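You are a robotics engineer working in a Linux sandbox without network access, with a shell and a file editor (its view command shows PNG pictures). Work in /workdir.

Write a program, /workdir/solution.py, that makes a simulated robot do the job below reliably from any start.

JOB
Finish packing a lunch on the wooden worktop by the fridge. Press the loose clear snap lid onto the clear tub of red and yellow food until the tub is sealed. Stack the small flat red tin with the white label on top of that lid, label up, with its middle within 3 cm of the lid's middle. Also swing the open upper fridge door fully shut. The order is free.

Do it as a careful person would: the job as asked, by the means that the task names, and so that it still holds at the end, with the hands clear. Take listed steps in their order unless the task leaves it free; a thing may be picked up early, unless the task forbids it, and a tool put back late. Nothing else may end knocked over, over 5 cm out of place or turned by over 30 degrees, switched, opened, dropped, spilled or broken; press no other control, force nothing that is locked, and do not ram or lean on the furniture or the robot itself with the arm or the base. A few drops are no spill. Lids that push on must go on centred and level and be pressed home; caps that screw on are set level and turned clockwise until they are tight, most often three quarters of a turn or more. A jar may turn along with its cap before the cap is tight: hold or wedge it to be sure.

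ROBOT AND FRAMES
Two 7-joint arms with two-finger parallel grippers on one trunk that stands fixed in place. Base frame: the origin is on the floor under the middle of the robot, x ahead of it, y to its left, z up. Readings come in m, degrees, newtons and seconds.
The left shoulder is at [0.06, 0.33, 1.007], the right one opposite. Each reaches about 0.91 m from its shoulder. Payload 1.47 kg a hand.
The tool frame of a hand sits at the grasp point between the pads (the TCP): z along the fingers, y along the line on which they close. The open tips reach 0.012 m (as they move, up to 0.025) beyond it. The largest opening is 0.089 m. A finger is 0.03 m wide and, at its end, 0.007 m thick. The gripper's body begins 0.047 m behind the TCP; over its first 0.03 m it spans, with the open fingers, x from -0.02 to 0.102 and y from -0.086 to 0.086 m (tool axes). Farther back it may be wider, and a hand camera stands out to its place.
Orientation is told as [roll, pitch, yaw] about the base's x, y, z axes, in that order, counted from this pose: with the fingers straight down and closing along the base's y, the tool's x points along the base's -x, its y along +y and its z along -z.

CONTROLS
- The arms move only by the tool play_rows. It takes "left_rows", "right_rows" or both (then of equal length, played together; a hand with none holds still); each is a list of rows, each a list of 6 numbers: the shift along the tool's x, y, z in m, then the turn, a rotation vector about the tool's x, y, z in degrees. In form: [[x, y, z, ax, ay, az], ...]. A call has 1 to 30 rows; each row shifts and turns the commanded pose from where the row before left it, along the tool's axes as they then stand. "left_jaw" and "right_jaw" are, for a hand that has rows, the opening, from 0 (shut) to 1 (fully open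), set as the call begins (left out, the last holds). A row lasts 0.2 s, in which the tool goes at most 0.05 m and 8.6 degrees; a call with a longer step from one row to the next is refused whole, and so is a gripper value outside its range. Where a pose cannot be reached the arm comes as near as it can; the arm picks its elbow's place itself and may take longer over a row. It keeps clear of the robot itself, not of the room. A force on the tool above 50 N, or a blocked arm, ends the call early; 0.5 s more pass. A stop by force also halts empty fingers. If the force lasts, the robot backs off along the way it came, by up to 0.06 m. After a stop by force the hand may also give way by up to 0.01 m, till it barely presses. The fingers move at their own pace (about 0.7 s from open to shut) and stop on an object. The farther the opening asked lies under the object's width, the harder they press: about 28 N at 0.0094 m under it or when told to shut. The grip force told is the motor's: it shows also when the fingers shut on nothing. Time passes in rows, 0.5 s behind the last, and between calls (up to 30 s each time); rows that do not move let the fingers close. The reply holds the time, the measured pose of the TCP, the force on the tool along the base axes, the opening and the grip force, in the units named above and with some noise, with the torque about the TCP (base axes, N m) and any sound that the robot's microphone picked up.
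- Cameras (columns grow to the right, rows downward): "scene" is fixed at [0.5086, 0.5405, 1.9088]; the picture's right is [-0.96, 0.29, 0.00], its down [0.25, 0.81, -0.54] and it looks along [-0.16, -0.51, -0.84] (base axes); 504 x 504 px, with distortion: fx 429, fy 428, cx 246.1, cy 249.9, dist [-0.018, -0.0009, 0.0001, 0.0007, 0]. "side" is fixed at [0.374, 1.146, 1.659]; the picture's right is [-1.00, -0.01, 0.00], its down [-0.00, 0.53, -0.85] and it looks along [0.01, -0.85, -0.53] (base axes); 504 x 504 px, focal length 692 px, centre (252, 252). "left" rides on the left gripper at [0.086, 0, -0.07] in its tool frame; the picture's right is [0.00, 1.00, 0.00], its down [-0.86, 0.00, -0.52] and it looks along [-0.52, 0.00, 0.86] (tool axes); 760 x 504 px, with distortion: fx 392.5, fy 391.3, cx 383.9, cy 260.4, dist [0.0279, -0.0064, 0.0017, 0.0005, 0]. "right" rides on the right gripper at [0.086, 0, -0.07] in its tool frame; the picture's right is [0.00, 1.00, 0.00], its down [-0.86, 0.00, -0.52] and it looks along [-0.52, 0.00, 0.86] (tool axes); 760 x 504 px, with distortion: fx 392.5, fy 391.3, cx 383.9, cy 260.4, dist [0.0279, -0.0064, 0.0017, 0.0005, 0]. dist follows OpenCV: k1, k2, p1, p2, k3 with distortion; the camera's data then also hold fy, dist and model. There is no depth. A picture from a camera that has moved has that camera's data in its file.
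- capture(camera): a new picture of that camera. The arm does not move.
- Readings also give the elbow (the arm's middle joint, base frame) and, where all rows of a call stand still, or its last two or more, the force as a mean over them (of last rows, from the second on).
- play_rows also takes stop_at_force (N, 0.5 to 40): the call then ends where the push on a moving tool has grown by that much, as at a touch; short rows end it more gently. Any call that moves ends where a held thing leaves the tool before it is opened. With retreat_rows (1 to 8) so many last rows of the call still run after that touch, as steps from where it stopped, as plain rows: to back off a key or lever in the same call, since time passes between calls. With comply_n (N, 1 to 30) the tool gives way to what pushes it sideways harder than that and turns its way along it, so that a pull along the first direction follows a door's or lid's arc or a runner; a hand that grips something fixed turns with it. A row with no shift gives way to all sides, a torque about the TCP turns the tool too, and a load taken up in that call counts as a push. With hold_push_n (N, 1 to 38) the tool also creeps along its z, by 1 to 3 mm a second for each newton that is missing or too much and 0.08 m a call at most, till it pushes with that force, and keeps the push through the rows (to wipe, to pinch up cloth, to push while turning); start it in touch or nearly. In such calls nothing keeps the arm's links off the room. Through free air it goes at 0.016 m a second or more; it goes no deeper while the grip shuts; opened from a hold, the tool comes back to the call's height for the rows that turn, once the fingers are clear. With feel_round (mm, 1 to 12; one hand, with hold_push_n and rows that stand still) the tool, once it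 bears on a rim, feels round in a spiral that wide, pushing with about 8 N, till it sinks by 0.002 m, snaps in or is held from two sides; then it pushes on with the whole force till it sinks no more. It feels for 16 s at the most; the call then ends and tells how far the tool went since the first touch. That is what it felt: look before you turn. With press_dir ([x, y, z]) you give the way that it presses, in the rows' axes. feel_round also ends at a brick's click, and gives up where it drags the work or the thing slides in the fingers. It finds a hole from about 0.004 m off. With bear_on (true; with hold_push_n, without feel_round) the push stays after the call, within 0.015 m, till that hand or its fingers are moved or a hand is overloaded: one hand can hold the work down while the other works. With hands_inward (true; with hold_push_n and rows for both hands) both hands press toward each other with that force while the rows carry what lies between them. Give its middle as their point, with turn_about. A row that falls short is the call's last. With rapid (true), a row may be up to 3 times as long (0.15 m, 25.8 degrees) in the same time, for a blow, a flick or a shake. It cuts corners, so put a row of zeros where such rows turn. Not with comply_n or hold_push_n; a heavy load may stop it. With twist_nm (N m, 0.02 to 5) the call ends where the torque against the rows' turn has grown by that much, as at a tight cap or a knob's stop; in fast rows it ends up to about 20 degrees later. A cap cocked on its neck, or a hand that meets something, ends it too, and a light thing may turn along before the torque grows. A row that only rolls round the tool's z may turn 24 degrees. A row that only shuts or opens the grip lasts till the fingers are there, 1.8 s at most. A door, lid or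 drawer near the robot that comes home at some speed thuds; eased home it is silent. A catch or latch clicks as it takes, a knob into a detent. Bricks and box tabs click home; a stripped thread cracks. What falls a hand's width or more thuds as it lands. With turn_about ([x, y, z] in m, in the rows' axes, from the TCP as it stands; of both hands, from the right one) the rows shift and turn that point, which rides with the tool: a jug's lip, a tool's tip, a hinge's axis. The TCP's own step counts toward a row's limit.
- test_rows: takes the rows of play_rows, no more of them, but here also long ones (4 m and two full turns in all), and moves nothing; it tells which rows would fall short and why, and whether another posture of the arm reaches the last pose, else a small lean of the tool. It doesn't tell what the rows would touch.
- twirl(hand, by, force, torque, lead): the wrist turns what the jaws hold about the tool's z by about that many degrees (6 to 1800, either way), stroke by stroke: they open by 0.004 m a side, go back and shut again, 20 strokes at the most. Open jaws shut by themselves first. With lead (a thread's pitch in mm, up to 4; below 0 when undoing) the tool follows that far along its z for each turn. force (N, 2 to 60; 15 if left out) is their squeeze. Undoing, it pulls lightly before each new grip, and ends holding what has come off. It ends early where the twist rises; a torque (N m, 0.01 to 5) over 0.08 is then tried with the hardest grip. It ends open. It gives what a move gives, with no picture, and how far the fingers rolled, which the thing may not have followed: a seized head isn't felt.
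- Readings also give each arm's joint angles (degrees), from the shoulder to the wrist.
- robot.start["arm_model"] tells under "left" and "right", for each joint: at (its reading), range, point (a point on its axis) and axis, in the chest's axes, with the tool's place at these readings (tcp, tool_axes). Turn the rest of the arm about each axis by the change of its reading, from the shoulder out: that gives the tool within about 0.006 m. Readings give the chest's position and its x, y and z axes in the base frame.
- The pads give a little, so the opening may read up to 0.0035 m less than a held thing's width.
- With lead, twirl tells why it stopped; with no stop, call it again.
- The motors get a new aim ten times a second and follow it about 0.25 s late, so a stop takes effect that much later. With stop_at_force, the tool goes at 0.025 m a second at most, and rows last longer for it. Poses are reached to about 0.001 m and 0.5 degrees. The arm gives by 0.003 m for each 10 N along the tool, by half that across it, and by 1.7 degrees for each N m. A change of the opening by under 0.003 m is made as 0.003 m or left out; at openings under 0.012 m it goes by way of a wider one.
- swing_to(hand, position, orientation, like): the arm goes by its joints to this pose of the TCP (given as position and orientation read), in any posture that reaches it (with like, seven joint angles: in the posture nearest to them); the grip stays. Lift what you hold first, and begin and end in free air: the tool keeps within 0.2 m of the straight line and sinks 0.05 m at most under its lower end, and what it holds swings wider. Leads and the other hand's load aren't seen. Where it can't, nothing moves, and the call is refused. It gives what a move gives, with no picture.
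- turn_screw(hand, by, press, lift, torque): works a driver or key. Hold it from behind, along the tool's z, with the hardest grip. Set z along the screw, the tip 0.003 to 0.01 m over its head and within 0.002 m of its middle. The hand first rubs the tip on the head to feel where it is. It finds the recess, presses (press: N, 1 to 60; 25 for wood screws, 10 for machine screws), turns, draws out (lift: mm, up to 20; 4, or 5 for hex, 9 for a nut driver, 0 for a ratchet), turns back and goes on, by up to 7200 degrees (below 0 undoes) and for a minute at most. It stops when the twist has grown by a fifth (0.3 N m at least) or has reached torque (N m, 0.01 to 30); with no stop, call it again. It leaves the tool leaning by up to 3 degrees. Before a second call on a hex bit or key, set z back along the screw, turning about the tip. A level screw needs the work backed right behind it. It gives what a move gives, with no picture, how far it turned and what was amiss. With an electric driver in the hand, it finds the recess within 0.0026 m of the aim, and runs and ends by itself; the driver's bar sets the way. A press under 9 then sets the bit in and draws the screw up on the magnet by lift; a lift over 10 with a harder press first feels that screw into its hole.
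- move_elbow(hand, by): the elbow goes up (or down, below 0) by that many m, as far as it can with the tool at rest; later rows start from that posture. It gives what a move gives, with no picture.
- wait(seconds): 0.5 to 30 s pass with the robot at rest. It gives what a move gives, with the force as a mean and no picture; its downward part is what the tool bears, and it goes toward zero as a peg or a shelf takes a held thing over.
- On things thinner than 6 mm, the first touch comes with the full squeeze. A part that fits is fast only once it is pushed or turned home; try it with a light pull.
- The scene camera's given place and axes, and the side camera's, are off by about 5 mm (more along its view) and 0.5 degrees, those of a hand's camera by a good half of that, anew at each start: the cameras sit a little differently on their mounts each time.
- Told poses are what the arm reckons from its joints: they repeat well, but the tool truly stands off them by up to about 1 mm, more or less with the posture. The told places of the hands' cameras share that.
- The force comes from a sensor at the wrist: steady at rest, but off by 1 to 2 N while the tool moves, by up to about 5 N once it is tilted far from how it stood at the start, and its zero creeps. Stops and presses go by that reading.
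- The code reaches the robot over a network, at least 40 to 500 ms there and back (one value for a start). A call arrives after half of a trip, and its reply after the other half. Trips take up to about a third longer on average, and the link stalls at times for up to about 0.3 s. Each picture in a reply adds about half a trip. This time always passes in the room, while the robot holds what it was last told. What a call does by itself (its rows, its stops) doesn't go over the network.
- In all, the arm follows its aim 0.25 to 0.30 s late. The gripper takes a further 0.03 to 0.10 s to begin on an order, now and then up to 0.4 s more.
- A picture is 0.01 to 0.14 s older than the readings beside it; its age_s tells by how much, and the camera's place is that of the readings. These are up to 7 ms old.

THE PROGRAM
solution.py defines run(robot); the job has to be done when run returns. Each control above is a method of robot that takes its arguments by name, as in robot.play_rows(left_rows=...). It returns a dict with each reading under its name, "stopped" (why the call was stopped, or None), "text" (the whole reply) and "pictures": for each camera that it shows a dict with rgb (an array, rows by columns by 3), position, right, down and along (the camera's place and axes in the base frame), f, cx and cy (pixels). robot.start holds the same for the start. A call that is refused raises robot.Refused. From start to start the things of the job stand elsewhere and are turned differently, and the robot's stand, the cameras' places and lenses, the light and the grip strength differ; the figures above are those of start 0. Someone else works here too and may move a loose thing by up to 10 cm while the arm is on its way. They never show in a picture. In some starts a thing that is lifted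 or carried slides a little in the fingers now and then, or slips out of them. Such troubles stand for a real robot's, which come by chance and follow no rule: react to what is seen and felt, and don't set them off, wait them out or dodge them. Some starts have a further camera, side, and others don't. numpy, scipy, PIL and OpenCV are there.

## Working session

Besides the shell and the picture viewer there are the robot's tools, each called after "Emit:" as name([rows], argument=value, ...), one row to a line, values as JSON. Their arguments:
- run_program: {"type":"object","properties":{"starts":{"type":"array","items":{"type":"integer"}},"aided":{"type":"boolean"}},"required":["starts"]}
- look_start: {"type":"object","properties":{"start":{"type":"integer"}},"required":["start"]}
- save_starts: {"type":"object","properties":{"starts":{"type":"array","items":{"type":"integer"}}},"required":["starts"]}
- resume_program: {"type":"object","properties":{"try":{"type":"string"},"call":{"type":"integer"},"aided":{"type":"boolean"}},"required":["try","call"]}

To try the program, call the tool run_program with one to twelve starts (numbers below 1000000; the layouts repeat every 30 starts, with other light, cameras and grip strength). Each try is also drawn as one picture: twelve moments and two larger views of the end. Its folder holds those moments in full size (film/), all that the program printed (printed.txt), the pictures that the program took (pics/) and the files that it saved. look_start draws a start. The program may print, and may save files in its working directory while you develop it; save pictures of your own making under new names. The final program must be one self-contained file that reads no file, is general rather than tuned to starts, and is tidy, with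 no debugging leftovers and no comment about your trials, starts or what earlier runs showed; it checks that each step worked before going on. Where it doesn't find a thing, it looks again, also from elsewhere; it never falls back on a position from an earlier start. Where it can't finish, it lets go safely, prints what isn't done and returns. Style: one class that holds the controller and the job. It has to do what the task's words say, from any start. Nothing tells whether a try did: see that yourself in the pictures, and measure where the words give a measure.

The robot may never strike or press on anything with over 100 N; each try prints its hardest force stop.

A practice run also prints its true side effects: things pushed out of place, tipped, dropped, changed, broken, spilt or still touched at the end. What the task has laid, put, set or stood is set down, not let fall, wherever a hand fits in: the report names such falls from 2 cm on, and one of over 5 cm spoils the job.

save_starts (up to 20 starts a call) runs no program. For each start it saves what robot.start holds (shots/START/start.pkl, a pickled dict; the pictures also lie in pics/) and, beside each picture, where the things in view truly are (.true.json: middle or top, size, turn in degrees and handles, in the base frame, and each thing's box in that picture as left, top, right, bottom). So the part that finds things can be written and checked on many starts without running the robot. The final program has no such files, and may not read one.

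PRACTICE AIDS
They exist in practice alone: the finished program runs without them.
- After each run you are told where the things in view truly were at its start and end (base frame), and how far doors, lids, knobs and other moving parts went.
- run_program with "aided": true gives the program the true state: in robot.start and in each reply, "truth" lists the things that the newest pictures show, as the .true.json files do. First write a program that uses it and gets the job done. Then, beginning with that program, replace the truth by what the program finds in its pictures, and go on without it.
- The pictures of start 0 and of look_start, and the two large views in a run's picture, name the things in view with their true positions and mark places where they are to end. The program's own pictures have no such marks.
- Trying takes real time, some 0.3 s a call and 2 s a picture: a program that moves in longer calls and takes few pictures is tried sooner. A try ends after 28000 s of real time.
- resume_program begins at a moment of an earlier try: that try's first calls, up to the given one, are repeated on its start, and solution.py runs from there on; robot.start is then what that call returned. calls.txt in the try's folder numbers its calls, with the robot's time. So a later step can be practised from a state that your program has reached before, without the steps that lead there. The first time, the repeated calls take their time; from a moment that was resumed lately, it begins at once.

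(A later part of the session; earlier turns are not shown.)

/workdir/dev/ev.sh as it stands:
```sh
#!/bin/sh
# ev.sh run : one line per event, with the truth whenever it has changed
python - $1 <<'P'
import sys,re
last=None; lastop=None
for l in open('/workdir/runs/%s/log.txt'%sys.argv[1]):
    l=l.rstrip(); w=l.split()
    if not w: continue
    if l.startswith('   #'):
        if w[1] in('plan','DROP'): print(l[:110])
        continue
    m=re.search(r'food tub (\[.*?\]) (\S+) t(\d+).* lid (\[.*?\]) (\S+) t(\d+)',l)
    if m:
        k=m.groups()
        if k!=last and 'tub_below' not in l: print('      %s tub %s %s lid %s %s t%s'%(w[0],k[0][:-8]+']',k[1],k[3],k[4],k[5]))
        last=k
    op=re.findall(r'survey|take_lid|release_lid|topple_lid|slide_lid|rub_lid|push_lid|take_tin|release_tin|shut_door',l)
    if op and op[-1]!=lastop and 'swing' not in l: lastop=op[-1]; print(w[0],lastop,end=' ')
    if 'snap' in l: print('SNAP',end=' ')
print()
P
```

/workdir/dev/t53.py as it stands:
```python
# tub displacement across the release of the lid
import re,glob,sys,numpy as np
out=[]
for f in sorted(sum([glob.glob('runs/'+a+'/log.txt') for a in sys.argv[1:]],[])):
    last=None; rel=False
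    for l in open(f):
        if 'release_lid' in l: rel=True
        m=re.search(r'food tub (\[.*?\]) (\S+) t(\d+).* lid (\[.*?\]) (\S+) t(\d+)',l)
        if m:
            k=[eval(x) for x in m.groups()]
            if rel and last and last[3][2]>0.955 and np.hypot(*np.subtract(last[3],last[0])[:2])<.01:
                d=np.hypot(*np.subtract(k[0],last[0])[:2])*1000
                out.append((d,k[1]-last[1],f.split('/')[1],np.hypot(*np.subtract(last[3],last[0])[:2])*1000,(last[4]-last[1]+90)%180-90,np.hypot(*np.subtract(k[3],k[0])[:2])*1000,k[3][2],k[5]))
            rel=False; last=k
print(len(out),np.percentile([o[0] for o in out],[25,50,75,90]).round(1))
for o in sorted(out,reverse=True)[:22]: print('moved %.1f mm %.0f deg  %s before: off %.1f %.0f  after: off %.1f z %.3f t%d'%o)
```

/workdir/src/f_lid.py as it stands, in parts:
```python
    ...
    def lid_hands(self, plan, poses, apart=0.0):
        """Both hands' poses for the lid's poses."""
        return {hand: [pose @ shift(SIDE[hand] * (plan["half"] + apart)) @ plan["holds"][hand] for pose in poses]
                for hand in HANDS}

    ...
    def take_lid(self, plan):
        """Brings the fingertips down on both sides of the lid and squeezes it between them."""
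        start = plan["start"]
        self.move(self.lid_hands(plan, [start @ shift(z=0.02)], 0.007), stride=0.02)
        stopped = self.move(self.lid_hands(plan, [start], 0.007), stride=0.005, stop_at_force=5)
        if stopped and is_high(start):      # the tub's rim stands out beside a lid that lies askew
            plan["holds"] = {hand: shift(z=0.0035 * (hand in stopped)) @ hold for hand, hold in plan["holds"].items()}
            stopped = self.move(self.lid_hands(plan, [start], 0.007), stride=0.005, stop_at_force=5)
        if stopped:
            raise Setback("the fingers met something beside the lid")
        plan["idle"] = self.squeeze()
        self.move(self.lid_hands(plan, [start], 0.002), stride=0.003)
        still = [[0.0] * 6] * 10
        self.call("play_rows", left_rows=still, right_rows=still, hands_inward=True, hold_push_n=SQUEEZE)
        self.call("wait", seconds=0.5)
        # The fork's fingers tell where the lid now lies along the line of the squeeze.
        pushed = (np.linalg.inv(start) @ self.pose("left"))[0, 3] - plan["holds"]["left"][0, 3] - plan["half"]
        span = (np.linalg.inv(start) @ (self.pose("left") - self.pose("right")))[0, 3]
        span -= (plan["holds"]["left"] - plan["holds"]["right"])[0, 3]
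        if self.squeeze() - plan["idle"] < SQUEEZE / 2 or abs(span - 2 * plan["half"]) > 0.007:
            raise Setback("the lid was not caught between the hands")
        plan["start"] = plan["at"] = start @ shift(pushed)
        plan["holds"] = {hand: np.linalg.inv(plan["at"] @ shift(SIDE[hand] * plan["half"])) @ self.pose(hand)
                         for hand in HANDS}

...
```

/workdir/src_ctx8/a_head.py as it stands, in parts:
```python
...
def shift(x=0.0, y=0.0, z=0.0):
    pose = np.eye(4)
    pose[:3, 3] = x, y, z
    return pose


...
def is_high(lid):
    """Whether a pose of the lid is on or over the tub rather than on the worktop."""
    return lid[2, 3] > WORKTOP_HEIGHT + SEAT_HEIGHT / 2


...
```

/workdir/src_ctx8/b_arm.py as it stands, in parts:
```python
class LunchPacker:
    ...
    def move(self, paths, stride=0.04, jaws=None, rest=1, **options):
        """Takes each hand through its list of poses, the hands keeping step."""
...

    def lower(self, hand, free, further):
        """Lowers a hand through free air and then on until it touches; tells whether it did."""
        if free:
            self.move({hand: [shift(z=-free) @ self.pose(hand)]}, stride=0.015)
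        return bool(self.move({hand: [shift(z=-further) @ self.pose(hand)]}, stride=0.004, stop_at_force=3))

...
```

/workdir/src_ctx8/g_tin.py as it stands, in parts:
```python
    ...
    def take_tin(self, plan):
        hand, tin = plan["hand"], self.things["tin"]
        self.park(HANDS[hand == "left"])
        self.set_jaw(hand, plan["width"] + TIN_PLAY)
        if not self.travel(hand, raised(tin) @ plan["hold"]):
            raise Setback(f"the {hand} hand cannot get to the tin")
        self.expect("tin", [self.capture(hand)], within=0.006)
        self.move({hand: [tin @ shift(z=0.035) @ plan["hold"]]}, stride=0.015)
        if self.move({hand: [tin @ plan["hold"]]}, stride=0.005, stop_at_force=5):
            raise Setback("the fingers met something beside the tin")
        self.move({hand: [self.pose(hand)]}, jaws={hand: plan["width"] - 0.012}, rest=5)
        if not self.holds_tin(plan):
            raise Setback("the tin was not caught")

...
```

Emit:
run_program(starts=[260,288,289,290,291,292,293,294,295,296,297,298], aided=true)

```text
start 260: the program ran to its end; ended at 252 s after 133 calls; force stops 0; side effects: none; picture: runs/058_start260/film.png
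truly, at the start (base frame, m): fridge door middle [0.669, -0.622, 1.262], turned to 35.0 degrees (shut 0.0, open 112.0); food tub middle [0.542, 0.167, 0.927], turned 37.0 degrees; tea tin middle [0.678, 0.035, 0.913], turned -138.0 degrees; lid middle [0.332, 0.332, 0.905], turned 45.0 degrees
truly, at the end (base frame, m): fridge door middle [0.755, -0.471, 1.262], turned to 0.0 degrees (shut 0.0, open 112.0); food tub middle [0.539, 0.167, 0.927], turned 37.0 degrees; tea tin middle [0.539, 0.167, 0.97], turned -138.0 degrees; lid middle [0.539, 0.167, 0.952], turned 36.0 degrees; bin bag roll middle [0.633, 0.357, 0.922], turned 135.0 degrees; utensil unit top drawer middle [0.505, 0.346, 0.767], slid to 0.0 (shut 0.0, open 0.384)
truly, parts that move: fridge door turns from 0 (shut) to 112 (open) degrees: 35 at the start, -0 to 35 on the way, 0 at the end; utensil unit top drawer slides from 0 (shut) to 384 (open) mm: 0 at the start, 0 to 0 on the way, 0 at the end; minute timer knob turns from 0 (shut) to 300 (open) degrees: 0 at the start, 0 to 0 on the way, 0 at the end; contact grill dial turns from 0 (shut) to 160 (open) degrees: 0 at the start, 0 to 0 on the way, 0 at the end; warming drawer knob turns from 0 (shut) to 80 (open) degrees: 0 at the start, 0 to 0 on the way, 0 at the end; utensil unit middle drawer slides from 0 (shut) to 384 (open) mm: 0 at the start, 0 to 0 on the way, 0 at the end; contact grill lid turns from 0 (shut) to 98 (open) degrees: -0 at the start, -0 to -0 on the way, -0 at the end

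start 288: the program ran to its end; ended at 254 s after 127 calls; force stops 0; side effects: none; picture: runs/058_start288/film.png
truly, at the start (base frame, m): fridge door middle [0.669, -0.622, 1.262], turned to 35.0 degrees (shut 0.0, open 112.0); food tub middle [0.525, 0.176, 0.927], turned 16.0 degrees; tea tin middle [0.573, -0.005, 0.913], turned -156.0 degrees; lid middle [0.332, 0.332, 0.905], turned 45.0 degrees; bin bag roll middle [0.615, 0.303, 0.922], turned 135.0 degrees; caddy lid middle [0.742, 0.162, 0.968], turned 45.0 degrees; tea bag caddy middle [0.742, 0.162, 0.931], turned 45.0 degrees
truly, at the end (base frame, m): fridge door middle [0.755, -0.471, 1.262], turned to -0.0 degrees (shut 0.0, open 112.0); food tub middle [0.527, 0.175, 0.927], turned 16.0 degrees; tea tin middle [0.527, 0.173, 0.97], turned -156.0 degrees; lid middle [0.527, 0.175, 0.952], turned 16.0 degrees; bin bag roll middle [0.615, 0.303, 0.922], turned 135.0 degrees
truly, parts that move: fridge door turns from 0 (shut) to 112 (open) degrees: 35 at the start, -0 to 35 on the way, -0 at the end; minute timer knob turns from 0 (shut) to 300 (open) degrees: 0 at the start, 0 to 0 on the way, 0 at the end; warming drawer knob turns from 0 (shut) to 80 (open) degrees: -0 at the start, -0 to -0 on the way, -0 at the end

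start 289: the program ran to its end; ended at 245 s after 130 calls; force stops 0; side effects: none; picture: runs/058_start289/film.png
truly, at the start (base frame, m): fridge door middle [0.669, -0.622, 1.262], turned to 35.0 degrees (shut 0.0, open 112.0); food tub middle [0.446, 0.216, 0.927], turned -128.0 degrees; tea tin middle [0.552, 0.318, 0.913], turned -56.0 degrees; lid middle [0.332, 0.332, 0.905], turned 45.0 degrees; caddy lid middle [0.717, 0.259, 0.968], turned 45.0 degrees; bin bag roll middle [0.59, 0.4, 0.922], turned 135.0 degrees; tea bag caddy middle [0.717, 0.259, 0.931], turned 45.0 degrees
truly, at the end (base frame, m): fridge door middle [0.755, -0.471, 1.262], turned to 0.0 degrees (shut 0.0, open 112.0); food tub middle [0.447, 0.214, 0.927], turned -128.0 degrees; tea tin middle [0.45, 0.216, 0.97], turned -56.0 degrees; lid middle [0.447, 0.214, 0.952], turned 52.0 degrees; bin bag roll middle [0.59, 0.4, 0.922], turned 135.0 degrees; caddy lid middle [0.717, 0.259, 0.968], turned 45.0 degrees; utensil unit top drawer middle [0.505, 0.346, 0.767], slid to 0.0 (shut 0.0, open 0.384); tea bag caddy middle [0.717, 0.259, 0.931], turned 45.0 degrees
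truly, parts that move: fridge door turns from 0 (shut) to 112 (open) degrees: 35 at the start, -0 to 35 on the way, 0 at the end; utensil unit top drawer slides from 0 (shut) to 384 (open) mm: 0 at the start, 0 to 0 on the way, 0 at the end; tea cupboard door turns from 0 (shut) to 88 (open) degrees: 0 at the start, 0 to 0 on the way, 0 at the end; minute timer knob turns from 0 (shut) to 300 (open) degrees: 0 at the start, 0 to 0 on the way, 0 at the end; warming drawer knob turns from 0 (shut) to 80 (open) degrees: -0 at the start, -0 to -0 on the way, -0 at the end; utensil unit middle drawer slides from 0 (shut) to 384 (open) mm: 0 at the start, 0 to 0 on the way, 0 at the end; contact grill lid turns from 0 (shut) to 98 (open) degrees: -0 at the start, -0 to -0 on the way, -0 at the end

start 290: the program ran to its end; ended at 323 s after 191 calls; force stops 0; side effects: none; picture: runs/058_start290/film.png
truly, at the start (base frame, m): fridge door middle [0.669, -0.622, 1.262], turned to 35.0 degrees (shut 0.0, open 112.0); food tub middle [0.542, 0.167, 0.927], turned 37.0 degrees; tea tin middle [0.678, 0.035, 0.913], turned -138.0 degrees; lid middle [0.332, 0.332, 0.905], turned 45.0 degrees
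truly, at the end (base frame, m): fridge door middle [0.755, -0.471, 1.262], turned to 0.0 degrees (shut 0.0, open 112.0); food tub middle [0.593, 0.166, 0.927], turned 37.0 degrees; tea tin middle [0.592, 0.165, 0.97], turned -138.0 degrees; lid middle [0.593, 0.166, 0.952], turned 37.0 degrees; bin bag roll middle [0.633, 0.357, 0.922], turned 135.0 degrees
truly, parts that move: fridge door turns from 0 (shut) to 112 (open) degrees: 35 at the start, -0 to 35 on the way, 0 at the end

start 291: the program ran to its end; ended at 270 s after 159 calls; force stops 0; side effects: none; picture: runs/058_start291/film.png
truly, at the start (base frame, m): fridge door middle [0.669, -0.622, 1.262], turned to 35.0 degrees (shut 0.0, open 112.0); food tub middle [0.487, 0.221, 0.927], turned 45.0 degrees; tea tin middle [0.658, 0.044, 0.913], turned 39.0 degrees; lid middle [0.332, 0.332, 0.905], turned 45.0 degrees
truly, at the end (base frame, m): fridge door middle [0.755, -0.471, 1.262], turned to 0.0 degrees (shut 0.0, open 112.0); food tub middle [0.487, 0.219, 0.927], turned 45.0 degrees; tea tin middle [0.487, 0.219, 0.97], turned 39.0 degrees; lid middle [0.487, 0.219, 0.952], turned 44.0 degrees; bin bag roll middle [0.628, 0.362, 0.922], turned 135.0 degrees
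truly, parts that move: fridge door turns from 0 (shut) to 112 (open) degrees: 35 at the start, -0 to 35 on the way, 0 at the end; warming drawer knob turns from 0 (shut) to 80 (open) degrees: -0 at the start, -0 to -0 on the way, -0 at the end
Setback (stack the tin): the tin was not caught

start 292: the program ran to its end; ended at 379 s after 208 calls; force stops 0; side effects: none; picture: runs/058_start292/film.png
truly, at the start (base frame, m): fridge door middle [0.669, -0.622, 1.262], turned to 35.0 degrees (shut 0.0, open 112.0); food tub middle [0.519, 0.283, 0.927], turned 129.0 degrees; tea tin middle [0.604, 0.08, 0.913], turned 16.0 degrees; lid middle [0.332, 0.332, 0.905], turned 45.0 degrees; bin bag roll middle [0.616, 0.374, 0.922], turned 135.0 degrees; caddy lid middle [0.743, 0.232, 0.968], turned 45.0 degrees; tea bag caddy middle [0.743, 0.232, 0.931], turned 45.0 degrees
truly, at the end (base frame, m): fridge door middle [0.755, -0.471, 1.262], turned to 0.0 degrees (shut 0.0, open 112.0); food tub middle [0.53, 0.219, 0.927], turned 129.0 degrees; tea tin middle [0.531, 0.218, 0.97], turned 16.0 degrees; lid middle [0.53, 0.219, 0.952], turned -52.0 degrees; bin bag roll middle [0.616, 0.374, 0.922], turned 135.0 degrees; utensil unit top drawer middle [0.505, 0.346, 0.767], slid to 0.0 (shut 0.0, open 0.384); caddy lid middle [0.743, 0.232, 0.968], turned 45.0 degrees
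truly, parts that move: fridge door turns from 0 (shut) to 112 (open) degrees: 35 at the start, -0 to 35 on the way, 0 at the end; utensil unit top drawer slides from 0 (shut) to 384 (open) mm: 0 at the start, 0 to 0 on the way, 0 at the end; tea cupboard door turns from 0 (shut) to 88 (open) degrees: 0 at the start, 0 to 0 on the way, 0 at the end; minute timer knob turns from 0 (shut) to 300 (open) degrees: 0 at the start, 0 to 0 on the way, 0 at the end; contact grill dial turns from 0 (shut) to 160 (open) degrees: 0 at the start, 0 to 0 on the way, 0 at the end; warming drawer knob turns from 0 (shut) to 80 (open) degrees: 0 at the start, 0 to 0 on the way, 0 at the end; utensil unit middle drawer slides from 0 (shut) to 384 (open) mm: 0 at the start, 0 to 0 on the way, 0 at the end; contact grill lid turns from 0 (shut) to 98 (open) degrees: -0 at the start, -0 to -0 on the way, -0 at the end

start 293: the program ran to its end; ended at 289 s after 176 calls; force stops 0; side effects: none; picture: runs/058_start293/film.png
truly, at the start (base frame, m): fridge door middle [0.669, -0.693, 1.262], turned to 35.0 degrees (shut 0.0, open 112.0); food tub middle [0.491, 0.152, 0.927], turned -9.0 degrees; tea tin middle [0.579, -0.053, 0.913], turned -51.0 degrees; lid middle [0.332, 0.262, 0.905], turned 45.0 degrees; bin bag roll middle [0.627, 0.245, 0.922], turned 135.0 degrees; caddy lid middle [0.755, 0.104, 0.968], turned 45.0 degrees; tea bag caddy middle [0.755, 0.104, 0.931], turned 45.0 degrees
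truly, at the end (base frame, m): fridge door middle [0.755, -0.542, 1.262], turned to 0.0 degrees (shut 0.0, open 112.0); food tub middle [0.465, 0.218, 0.927], turned -8.0 degrees; tea tin middle [0.465, 0.218, 0.97], turned -52.0 degrees; lid middle [0.465, 0.218, 0.952], turned -8.0 degrees; bin bag roll middle [0.627, 0.245, 0.922], turned 135.0 degrees
truly, parts that move: fridge door turns from 0 (shut) to 112 (open) degrees: 35 at the start, -0 to 35 on the way, 0 at the end; minute timer knob turns from 0 (shut) to 300 (open) degrees: 0 at the start, 0 to 0 on the way, 0 at the end; contact grill lid turns from 0 (shut) to 98 (open) degrees: -0 at the start, -0 to -0 on the way, -0 at the end; contact grill dial turns from 0 (shut) to 160 (open) degrees: 0 at the start, 0 to 0 on the way, 0 at the end

start 294: the program ran to its end; ended at 210 s after 124 calls; force stops 0; side effects: none; picture: runs/058_start294/film.png
truly, at the start (base frame, m): fridge door middle [0.669, -0.622, 1.262], turned to 35.0 degrees (shut 0.0, open 112.0); food tub middle [0.47, 0.225, 0.927], turned 80.0 degrees; tea tin middle [0.617, 0.115, 0.913], turned 81.0 degrees; lid middle [0.332, 0.332, 0.905], turned 45.0 degrees; caddy lid middle [0.733, 0.243, 0.968], turned 45.0 degrees; tea bag caddy middle [0.733, 0.243, 0.931], turned 45.0 degrees; bin bag roll middle [0.606, 0.384, 0.922], turned 135.0 degrees
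truly, at the end (base frame, m): fridge door middle [0.755, -0.471, 1.262], turned to 0.0 degrees (shut 0.0, open 112.0); food tub middle [0.473, 0.221, 0.927], turned 80.0 degrees; tea tin middle [0.475, 0.222, 0.97], turned 81.0 degrees; lid middle [0.473, 0.221, 0.952], turned 81.0 degrees; bin bag roll middle [0.606, 0.384, 0.922], turned 135.0 degrees; utensil unit top drawer middle [0.505, 0.346, 0.767], slid to 0.0 (shut 0.0, open 0.384); caddy lid middle [0.733, 0.243, 0.968], turned 45.0 degrees
truly, parts that move: fridge door turns from 0 (shut) to 112 (open) degrees: 35 at the start, -0 to 35 on the way, 0 at the end; utensil unit top drawer slides from 0 (shut) to 384 (open) mm: 0 at the start, 0 to 0 on the way, 0 at the end; kettle switch turns from 0 (shut) to 14 (open) degrees: 0 at the start, 0 to 0 on the way, 0 at the end; minute timer knob turns from 0 (shut) to 300 (open) degrees: 0 at the start, 0 to 0 on the way, 0 at the end; utensil unit middle drawer slides from 0 (shut) to 384 (open) mm: 0 at the start, 0 to 0 on the way, 0 at the end

start 295: the program ran to its end; ended at 362 s after 185 calls; force stops 0; side effects: none; picture: runs/058_start295/film.png
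truly, at the start (base frame, m): fridge door middle [0.669, -0.622, 1.262], turned to 35.0 degrees (shut 0.0, open 112.0); food tub middle [0.484, 0.223, 0.927], turned 45.0 degrees; tea tin middle [0.522, 0.076, 0.913], turned -52.0 degrees; lid middle [0.332, 0.332, 0.905], turned 45.0 degrees
truly, at the end (base frame, m): fridge door middle [0.755, -0.471, 1.262], turned to 0.0 degrees (shut 0.0, open 112.0); food tub middle [0.541, 0.246, 0.927], turned 45.0 degrees; tea tin middle [0.543, 0.247, 0.97], turned -52.0 degrees; lid middle [0.541, 0.246, 0.952], turned 46.0 degrees; bin bag roll middle [0.626, 0.364, 0.922], turned 135.0 degrees; utensil unit top drawer middle [0.505, 0.346, 0.767], slid to 0.0 (shut 0.0, open 0.384)
truly, parts that move: fridge door turns from 0 (shut) to 112 (open) degrees: 35 at the start, -0 to 35 on the way, 0 at the end; utensil unit top drawer slides from 0 (shut) to 384 (open) mm: 0 at the start, 0 to 0 on the way, 0 at the end; tea cupboard door turns from 0 (shut) to 88 (open) degrees: 0 at the start, 0 to 0 on the way, 0 at the end; minute timer knob turns from 0 (shut) to 300 (open) degrees: 0 at the start, 0 to 0 on the way, 0 at the end; warming drawer knob turns from 0 (shut) to 80 (open) degrees: -0 at the start, -0 to -0 on the way, -0 at the end; utensil unit middle drawer slides from 0 (shut) to 384 (open) mm: 0 at the start, 0 to 0 on the way, 0 at the end; contact grill lid turns from 0 (shut) to 98 (open) degrees: -0 at the start, -0 to -0 on the way, -0 at the end

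start 296: the program ran to its end; ended at 228 s after 127 calls; force stops 0; side effects: none; picture: runs/058_start296/film.png
truly, at the start (base frame, m): fridge door middle [0.669, -0.622, 1.262], turned to 35.0 degrees (shut 0.0, open 112.0); food tub middle [0.421, 0.189, 0.927], turned 44.0 degrees; tea tin middle [0.593, 0.095, 0.913], turned -113.0 degrees; lid middle [0.332, 0.332, 0.905], turned 45.0 degrees
truly, at the end (base frame, m): fridge door middle [0.755, -0.471, 1.262], turned to 0.0 degrees (shut 0.0, open 112.0); food tub middle [0.42, 0.189, 0.927], turned 44.0 degrees; tea tin middle [0.42, 0.19, 0.97], turned -114.0 degrees; lid middle [0.42, 0.189, 0.952], turned 44.0 degrees; bin bag roll middle [0.607, 0.296, 0.922], turned 135.0 degrees
truly, parts that move: fridge door turns from 0 (shut) to 112 (open) degrees: 35 at the start, -0 to 35 on the way, 0 at the end; warming drawer knob turns from 0 (shut) to 80 (open) degrees: -0 at the start, -0 to -0 on the way, -0 at the end; utensil unit middle drawer slides from 0 (shut) to 384 (open) mm: 0 at the start, 0 to 0 on the way, 0 at the end; minute timer knob turns from 0 (shut) to 300 (open) degrees: 0 at the start, 0 to 0 on the way, 0 at the end

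start 297: the program ran to its end; ended at 306 s after 187 calls; force stops 0; side effects: none; picture: runs/058_start297/film.png
truly, at the start (base frame, m): fridge door middle [0.669, -0.693, 1.262], turned to 35.0 degrees (shut 0.0, open 112.0); food tub middle [0.494, 0.119, 0.927], turned -104.0 degrees; tea tin middle [0.622, 0.019, 0.913], turned -127.0 degrees; lid middle [0.332, 0.262, 0.905], turned 45.0 degrees
truly, at the end (base frame, m): fridge door middle [0.755, -0.542, 1.262], turned to 0.0 degrees (shut 0.0, open 112.0); food tub middle [0.469, 0.203, 0.927], turned -105.0 degrees; tea tin middle [0.47, 0.2, 0.97], turned -127.0 degrees; lid middle [0.469, 0.203, 0.952], turned 75.0 degrees; bin bag roll middle [0.625, 0.242, 0.922], turned 135.0 degrees
truly, parts that move: fridge door turns from 0 (shut) to 112 (open) degrees: 35 at the start, -0 to 35 on the way, 0 at the end; contact grill lid turns from 0 (shut) to 98 (open) degrees: -0 at the start, -0 to -0 on the way, -0 at the end

start 298: the program ran to its end; ended at 210 s after 128 calls; force stops 0; side effects: none; picture: runs/058_start298/film.png
truly, at the start (base frame, m): fridge door middle [0.669, -0.622, 1.262], turned to 35.0 degrees (shut 0.0, open 112.0); food tub middle [0.506, 0.237, 0.927], turned -107.0 degrees; tea tin middle [0.656, 0.071, 0.913], turned -148.0 degrees; lid middle [0.332, 0.332, 0.905], turned 45.0 degrees; bin bag roll middle [0.613, 0.378, 0.922], turned 135.0 degrees; caddy lid middle [0.74, 0.236, 0.968], turned 45.0 degrees; tea bag caddy middle [0.74, 0.236, 0.931], turned 45.0 degrees
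truly, at the end (base frame, m): fridge door middle [0.755, -0.471, 1.262], turned to 0.0 degrees (shut 0.0, open 112.0); food tub middle [0.505, 0.235, 0.927], turned -108.0 degrees; tea tin middle [0.505, 0.235, 0.97], turned -148.0 degrees; lid middle [0.505, 0.235, 0.952], turned 72.0 degrees; bin bag roll middle [0.613, 0.378, 0.922], turned 135.0 degrees; utensil unit top drawer middle [0.505, 0.346, 0.767], slid to 0.0 (shut 0.0, open 0.384); caddy lid middle [0.74, 0.236, 0.968], turned 45.0 degrees
truly, parts that move: fridge door turns from 0 (shut) to 112 (open) degrees: 35 at the start, -0 to 35 on the way, 0 at the end; utensil unit top drawer slides from 0 (shut) to 384 (open) mm: 0 at the start, 0 to 0 on the way, 0 at the end; minute timer knob turns from 0 (shut) to 300 (open) degrees: 0 at the start, 0 to 0 on the way, 0 at the end; utensil unit middle drawer slides from 0 (shut) to 384 (open) mm: 0 at the start, 0 to 0 on the way, 0 at the end; contact grill lid turns from 0 (shut) to 98 (open) degrees: -0 at the start, -0 to -0 on the way, -0 at the end
```

```bash
cd /workdir; grep -n "take_tin\|tin plan\|release_tin" runs/058_start291/log.txt | sed 's/attempt>stack_tin>//' | cut -c1-230 | head -24; for s in 290 292 293 295 297; do echo == $s; dev/ev.sh 058_start$s | cut -c1-200; done; python dev/t53.py '058*' | head -8
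```

```text
126:   # tin plan left 0.046 [-12.  -0.  -0.]
127:102 t169 take_tin>park>travel>take_route>swing swing_to  r [0.3597, -0.3302, 1.1698] F[-0.2, -0.3, 0.0] o0.0000   dq 1
128:103 t171 take_tin>set_jaw>move play_rows  l [0.6348, 0.0179, 1.0508] F[0.2, 0.3, 0.0] o0.0580   
129:104 t172 take_tin>travel>take_route>swing swing_to  l [0.6581, 0.0414, 1.0151] F[0.2, 0.4, -0.3] o0.0580   dq 1
130:105 take_tin>capture left food tub [0.487, 0.219, 0.927] 45.0 t0 [0.9, 0.953] tea tin [0.658, 0.044, 0.913] 39.0 t0 [0.9, 0.926] lid [0.487, 0.219, 0.952] 44.0 t0 [0.947, 0.957]
132:106 t175 take_tin>move play_rows  l [0.6584, 0.0415, 0.9648] F[-0.2, 0.3, -0.1] o0.0580   
133:107 t177 take_tin>move play_rows {'stop_at_force': 5} l [0.6581, 0.0417, 0.9292] F[0.3, 0.3, 0.2] o0.0580   
134:108 t179 take_tin>move play_rows  l [0.6581, 0.0417, 0.9292] F[0.2, 0.3, 0.2] o0.0341   
135:109 t181 release_tin>set_jaw>move play_rows  l [0.6581, 0.0417, 0.9292] F[0.2, 0.1, 0.2] o0.0580   
136:110 t183 release_tin>move play_rows  l [0.6583, 0.0416, 0.9897] F[0.1, 0.1, -0.1] o0.0580   
197:   # tin plan left 0.046 [-0. -0.  0.]
198:132 t228 take_tin>park>travel>take_route>swing swing_to  r [0.3599, -0.33, 1.1699] F[0.1, -0.1, -0.2] o0.0000   dq 1
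199:133 t230 take_tin>set_jaw>move play_rows  l [0.5815, -0.0153, 1.0501] F[0.1, 0.0, 0.3] o0.0580   
200:134 t231 take_tin>travel>take_route>swing swing_to  l [0.6055, 0.0122, 1.0117] F[0.4, 0.4, -0.5] o0.0580   dq 1
201:135 take_tin>capture left food tub [0.487, 0.219, 0.927] 45.0 t0 [0.9, 0.953] tea tin [0.606, 0.012, 0.913] 40.0 t0 [0.9, 0.926] lid [0.487, 0.219, 0.952] 44.0 t0 [0.947, 0.957]
203:136 t234 take_tin>move play_rows  l [0.6058, 0.0148, 0.9624] F[0.2, 0.6, 0.0] o0.0580   
204:137 t236 take_tin>move play_rows {'stop_at_force': 5} l [0.6058, 0.0137, 0.9275] F[0.3, 0.5, 0.1] o0.0580   
205:138 t238 take_tin>move play_rows  l [0.6058, 0.0136, 0.9276] F[0.3, 0.3, 0.3] o0.0460   
211:143 t248 release_tin>lower>move play_rows {'stop_at_force': 3} l [0.4878, 0.219, 0.9845] F[0.2, -0.1, 0.7] o0.0460 stopped in row 9 (left hand): the force on the tool changed by as much as was asked; the commanded pose now lie
212:144 t250 release_tin>set_jaw>move play_rows  l [0.4878, 0.219, 0.9846] F[0.1, 0.1, 0.2] o0.0580   
213:145 t252 release_tin>move play_rows  l [0.4875, 0.2195, 1.0449] F[0.1, 0.0, 0.1] o0.0580   
== 290
      1 tub [0.542, 0.167] 37.0 lid [0.332, 0.332, 0.905] 45.0 t0
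3 survey 13 shut_door    # plan half 0.062 psi 135>127 [0.5414 0.1667 0.9488] [-0. -0.  0.] [ -3.  10. -90.]
48 take_lid       64 tub [0.593, 0.166] 37.0 lid [0.542, 0.168, 0.963] 37.0 t0
      65 tub [0.593, 0.166] 37.0 lid [0.543, 0.168, 0.963] 37.0 t0
      66 tub [0.593, 0.166] 37.0 lid [0.543, 0.167, 0.963] 37.0 t0
79 release_lid       86 tub [0.593, 0.166] 37.0 lid [0.333, 0.332, 0.905] 44.0 t0
   # plan half 0.062 psi 134>127 [0.5929 0.1658 0.9488] [-0. -0.  0.] [ -3.  22. -90.]
105 take_lid       122 tub [0.593, 0.166] 37.0 lid [0.594, 0.166, 0.963] 38.0 t0
126 release_lid       134 tub [0.593, 0.166] 37.0 lid [0.594, 0.168, 0.955] 38.0 t2
143 rub_lid 144 push_lid SNAP       154 tub [0.593, 0.166] 37.0 lid [0.593, 0.166, 0.952] 37.0 t0
165 take_tin 175 release_tin 
== 292
      1 tub [0.519, 0.283] 129.0 lid [0.332, 0.332, 0.905] 45.0 t0
3 survey 13 shut_door    # plan half 0.062 psi 135>39 [0.5197 0.2839 0.9488] [-0. -0.  0.] [-19.  10. -90.]
      44 tub [0.529, 0.22] 129.0 lid [0.332, 0.332, 0.905] 45.0 t0
47 take_lid       67 tub [0.529, 0.22] 129.0 lid [0.518, 0.283, 0.963] -51.0 t0
86 release_lid       93 tub [0.529, 0.22] 129.0 lid [0.314, 0.331, 0.905] 44.0 t0
   # plan half 0.062 psi 134>39 [0.5303 0.221  0.9488] [-0. -0.  0.] [-19.  -0. -90.]
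122 take_lid       142 tub [0.529, 0.22] 129.0 lid [0.528, 0.22, 0.963] -51.0 t1
146 release_lid       153 tub [0.529, 0.22] 129.0 lid [0.529, 0.22, 0.953] -52.0 t0
164 rub_lid 165 push_lid SNAP       172 tub [0.53, 0.219] 129.0 lid [0.53, 0.219, 0.952] -52.0 t0
182 take_tin 192 release_tin 
== 293
      1 tub [0.491, 0.152] -9.0 lid [0.332, 0.262, 0.905] 45.0 t0
3 survey 13 shut_door    # plan half 0.09 psi 45>-9 [0.4911 0.1519 0.9488] [-0. -0.  0.] [ -3. -22.  90.]
44 take_lid       59 tub [0.464, 0.22] -9.0 lid [0.49, 0.151, 0.963] -8.0 t1
74 release_lid       80 tub [0.464, 0.22] -9.0 lid [0.292, 0.301, 0.905] 46.0 t0
   # plan half 0.09 psi 46>-9 [0.4631 0.2192 0.9488] [-0. -0.  0.] [-11. -22. -90.]
97 take_lid       113 tub [0.464, 0.22] -9.0 lid [0.462, 0.219, 0.964] -9.0 t1
117 release_lid       124 tub [0.464, 0.219] -8.0 lid [0.464, 0.219, 0.953] -8.0 t0
133 rub_lid 134 push_lid SNAP       140 tub [0.465, 0.218] -8.0 lid [0.465, 0.218, 0.952] -8.0 t0
150 take_tin 160 release_tin 
== 295
      1 tub [0.484, 0.223] 45.0 lid [0.332, 0.332, 0.905] 45.0 t0
3 survey 13 shut_door    # plan half 0.09 psi 45>45 [0.4842 0.2223 0.9488] [ -0.  -0. 180.] [-3. -0. 90.]
49 take_lid       63 tub [0.541, 0.246] 45.0 lid [0.483, 0.222, 0.963] 45.0 t0
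76 release_lid       85 tub [0.541, 0.246] 45.0 lid [0.333, 0.332, 0.905] 46.0 t0
   # plan half 0.062 psi 136>135 [0.5406 0.2453 0.9488] [-0. -0.  0.] [ -3.  22. -90.]
103 take_lid       118 tub [0.541, 0.246] 45.0 lid [0.542, 0.246, 0.962] 45.0 t0
122 release_lid       129 tub [0.54, 0.246] 45.0 lid [0.54, 0.246, 0.953] 45.0 t0
138 rub_lid 139 push_lid SNAP       149 tub [0.541, 0.246] 45.0 lid [0.541, 0.246, 0.952] 46.0 t0
159 take_tin 169 release_tin 
== 297
      1 tub [0.494, 0.119] -104.0 lid [0.332, 0.262, 0.905] 45.0 t0
3 survey 13 shut_door    # plan half 0.09 psi 45>76 [0.4958 0.1192 0.9488] [-0. -0.  0.] [-3. -0. 90.]
44 take_lid       59 tub [0.471, 0.205] -105.0 lid [0.494, 0.117, 0.963] 75.0 t1
74 release_lid       80 tub [0.471, 0.205] -105.0 lid [0.314, 0.281, 0.905] 46.0 t0
   # plan half 0.09 psi 46>75 [0.4725 0.2045 0.9488] [-0. -0.  0.] [ -3.  -0. -90.]
108 take_lid       122 tub [0.471, 0.205] -105.0 lid [0.47, 0.203, 0.964] 75.0 t1
126 release_lid       132 tub [0.468, 0.204] -105.0 lid [0.468, 0.204, 0.953] 75.0 t0
142 rub_lid 143 push_lid SNAP       149 tub [0.469, 0.203] -105.0 lid [0.469, 0.203, 0.952] 75.0 t0
159 take_tin 170 release_tin 
12 [1.  1.2 2.3 3.2]
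moved 4.1 mm 0 deg  058_start260 before: off 1.4 -1  after: off 0.0 z 0.953 t0
moved 3.2 mm 0 deg  058_start296 before: off 1.4 0  after: off 0.0 z 0.953 t0
moved 3.2 mm 0 deg  058_start297 before: off 2.2 0  after: off 0.0 z 0.953 t0
moved 2.0 mm 0 deg  058_start289 before: off 0.0 0  after: off 1.0 z 0.953 t0
moved 1.4 mm 0 deg  058_start291 before: off 2.2 -1  after: off 0.0 z 0.953 t0
moved 1.4 mm -1 deg  058_start298 before: off 1.4 -1  after: off 1.0 z 0.953 t0
moved 1.0 mm 1 deg  058_start293 before: off 2.2 0  after: off 0.0 z 0.953 t0
```

```bash
cd /workdir; ls runs/058_start292 runs/058_start292/film | head -40; python - <<'P'
p='src/f_lid.py'; s=open(p).read()
old='''        self.move(self.lid_hands(plan, [start @ shift(z=0.02)], 0.007), stride=0.02)
        stopped = self.move(self.lid_hands(plan, [start], 0.007), stride=0.005, stop_at_force=5)
        if stopped and is_high(start):      # the tub's rim stands out beside a lid that lies askew
            plan["holds"] = {hand: shift(z=0.0035 * (hand in stopped)) @ hold for hand, hold in plan["holds"].items()}
            stopped = self.move(self.lid_hands(plan, [start], 0.007), stride=0.005, stop_at_force=5)
'''
new='''        stopped = (self.feel_way(self.lid_hands(plan, [start @ shift(z=0.02)], 0.007))
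                   or self.feel_way(self.lid_hands(plan, [start], 0.007)))
        if stopped and is_high(start):      # the tub's rim stands out beside a lid that lies askew
            plan["holds"] = {hand: shift(z=0.0035 * (hand in stopped)) @ hold for hand, hold in plan["holds"].items()}
            stopped = self.feel_way(self.lid_hands(plan, [start], 0.007))
'''
assert old in s; open(p,'w').write(s.replace(old,new))
p='src/g_tin.py'; s=open(p).read()
old='''        self.move({hand: [tin @ shift(z=0.035) @ plan["hold"]]}, stride=0.015)
        if self.move({hand: [tin @ plan["hold"]]}, stride=0.005, stop_at_force=5):
'''
new='''        if any(self.feel_way({hand: [tin @ shift(z=height) @ plan["hold"]]}) for height in (0.035, 0)):
'''
assert old in s; open(p,'w').write(s.replace(old,new))
p='src/b_arm.py'; s=open(p).read()
old='''    def lower(self, hand, free, further):'''
new='''    def feel_way(self, paths):
        """Moves slowly and stops at a touch; tells why it stopped, if it did."""
        return self.move(paths, stride=0.005, stop_at_force=5)

    def lower(self, hand, free, further):'''
assert old in s; open(p,'w').write(s.replace(old,new))
P
./build.sh w5
```

```text
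runs/058_start292:
calls.txt
data.pkl
film
film.png
log.txt
pics
printed.txt
solution.py

runs/058_start292/film:
00_0s.png
01_19s.png
02_46s.png
03_75s.png
04_96s.png
05_119s.png
06_145s.png
07_182s.png
08_223s.png
09_279s.png
10_328s.png
11_379s.png
```

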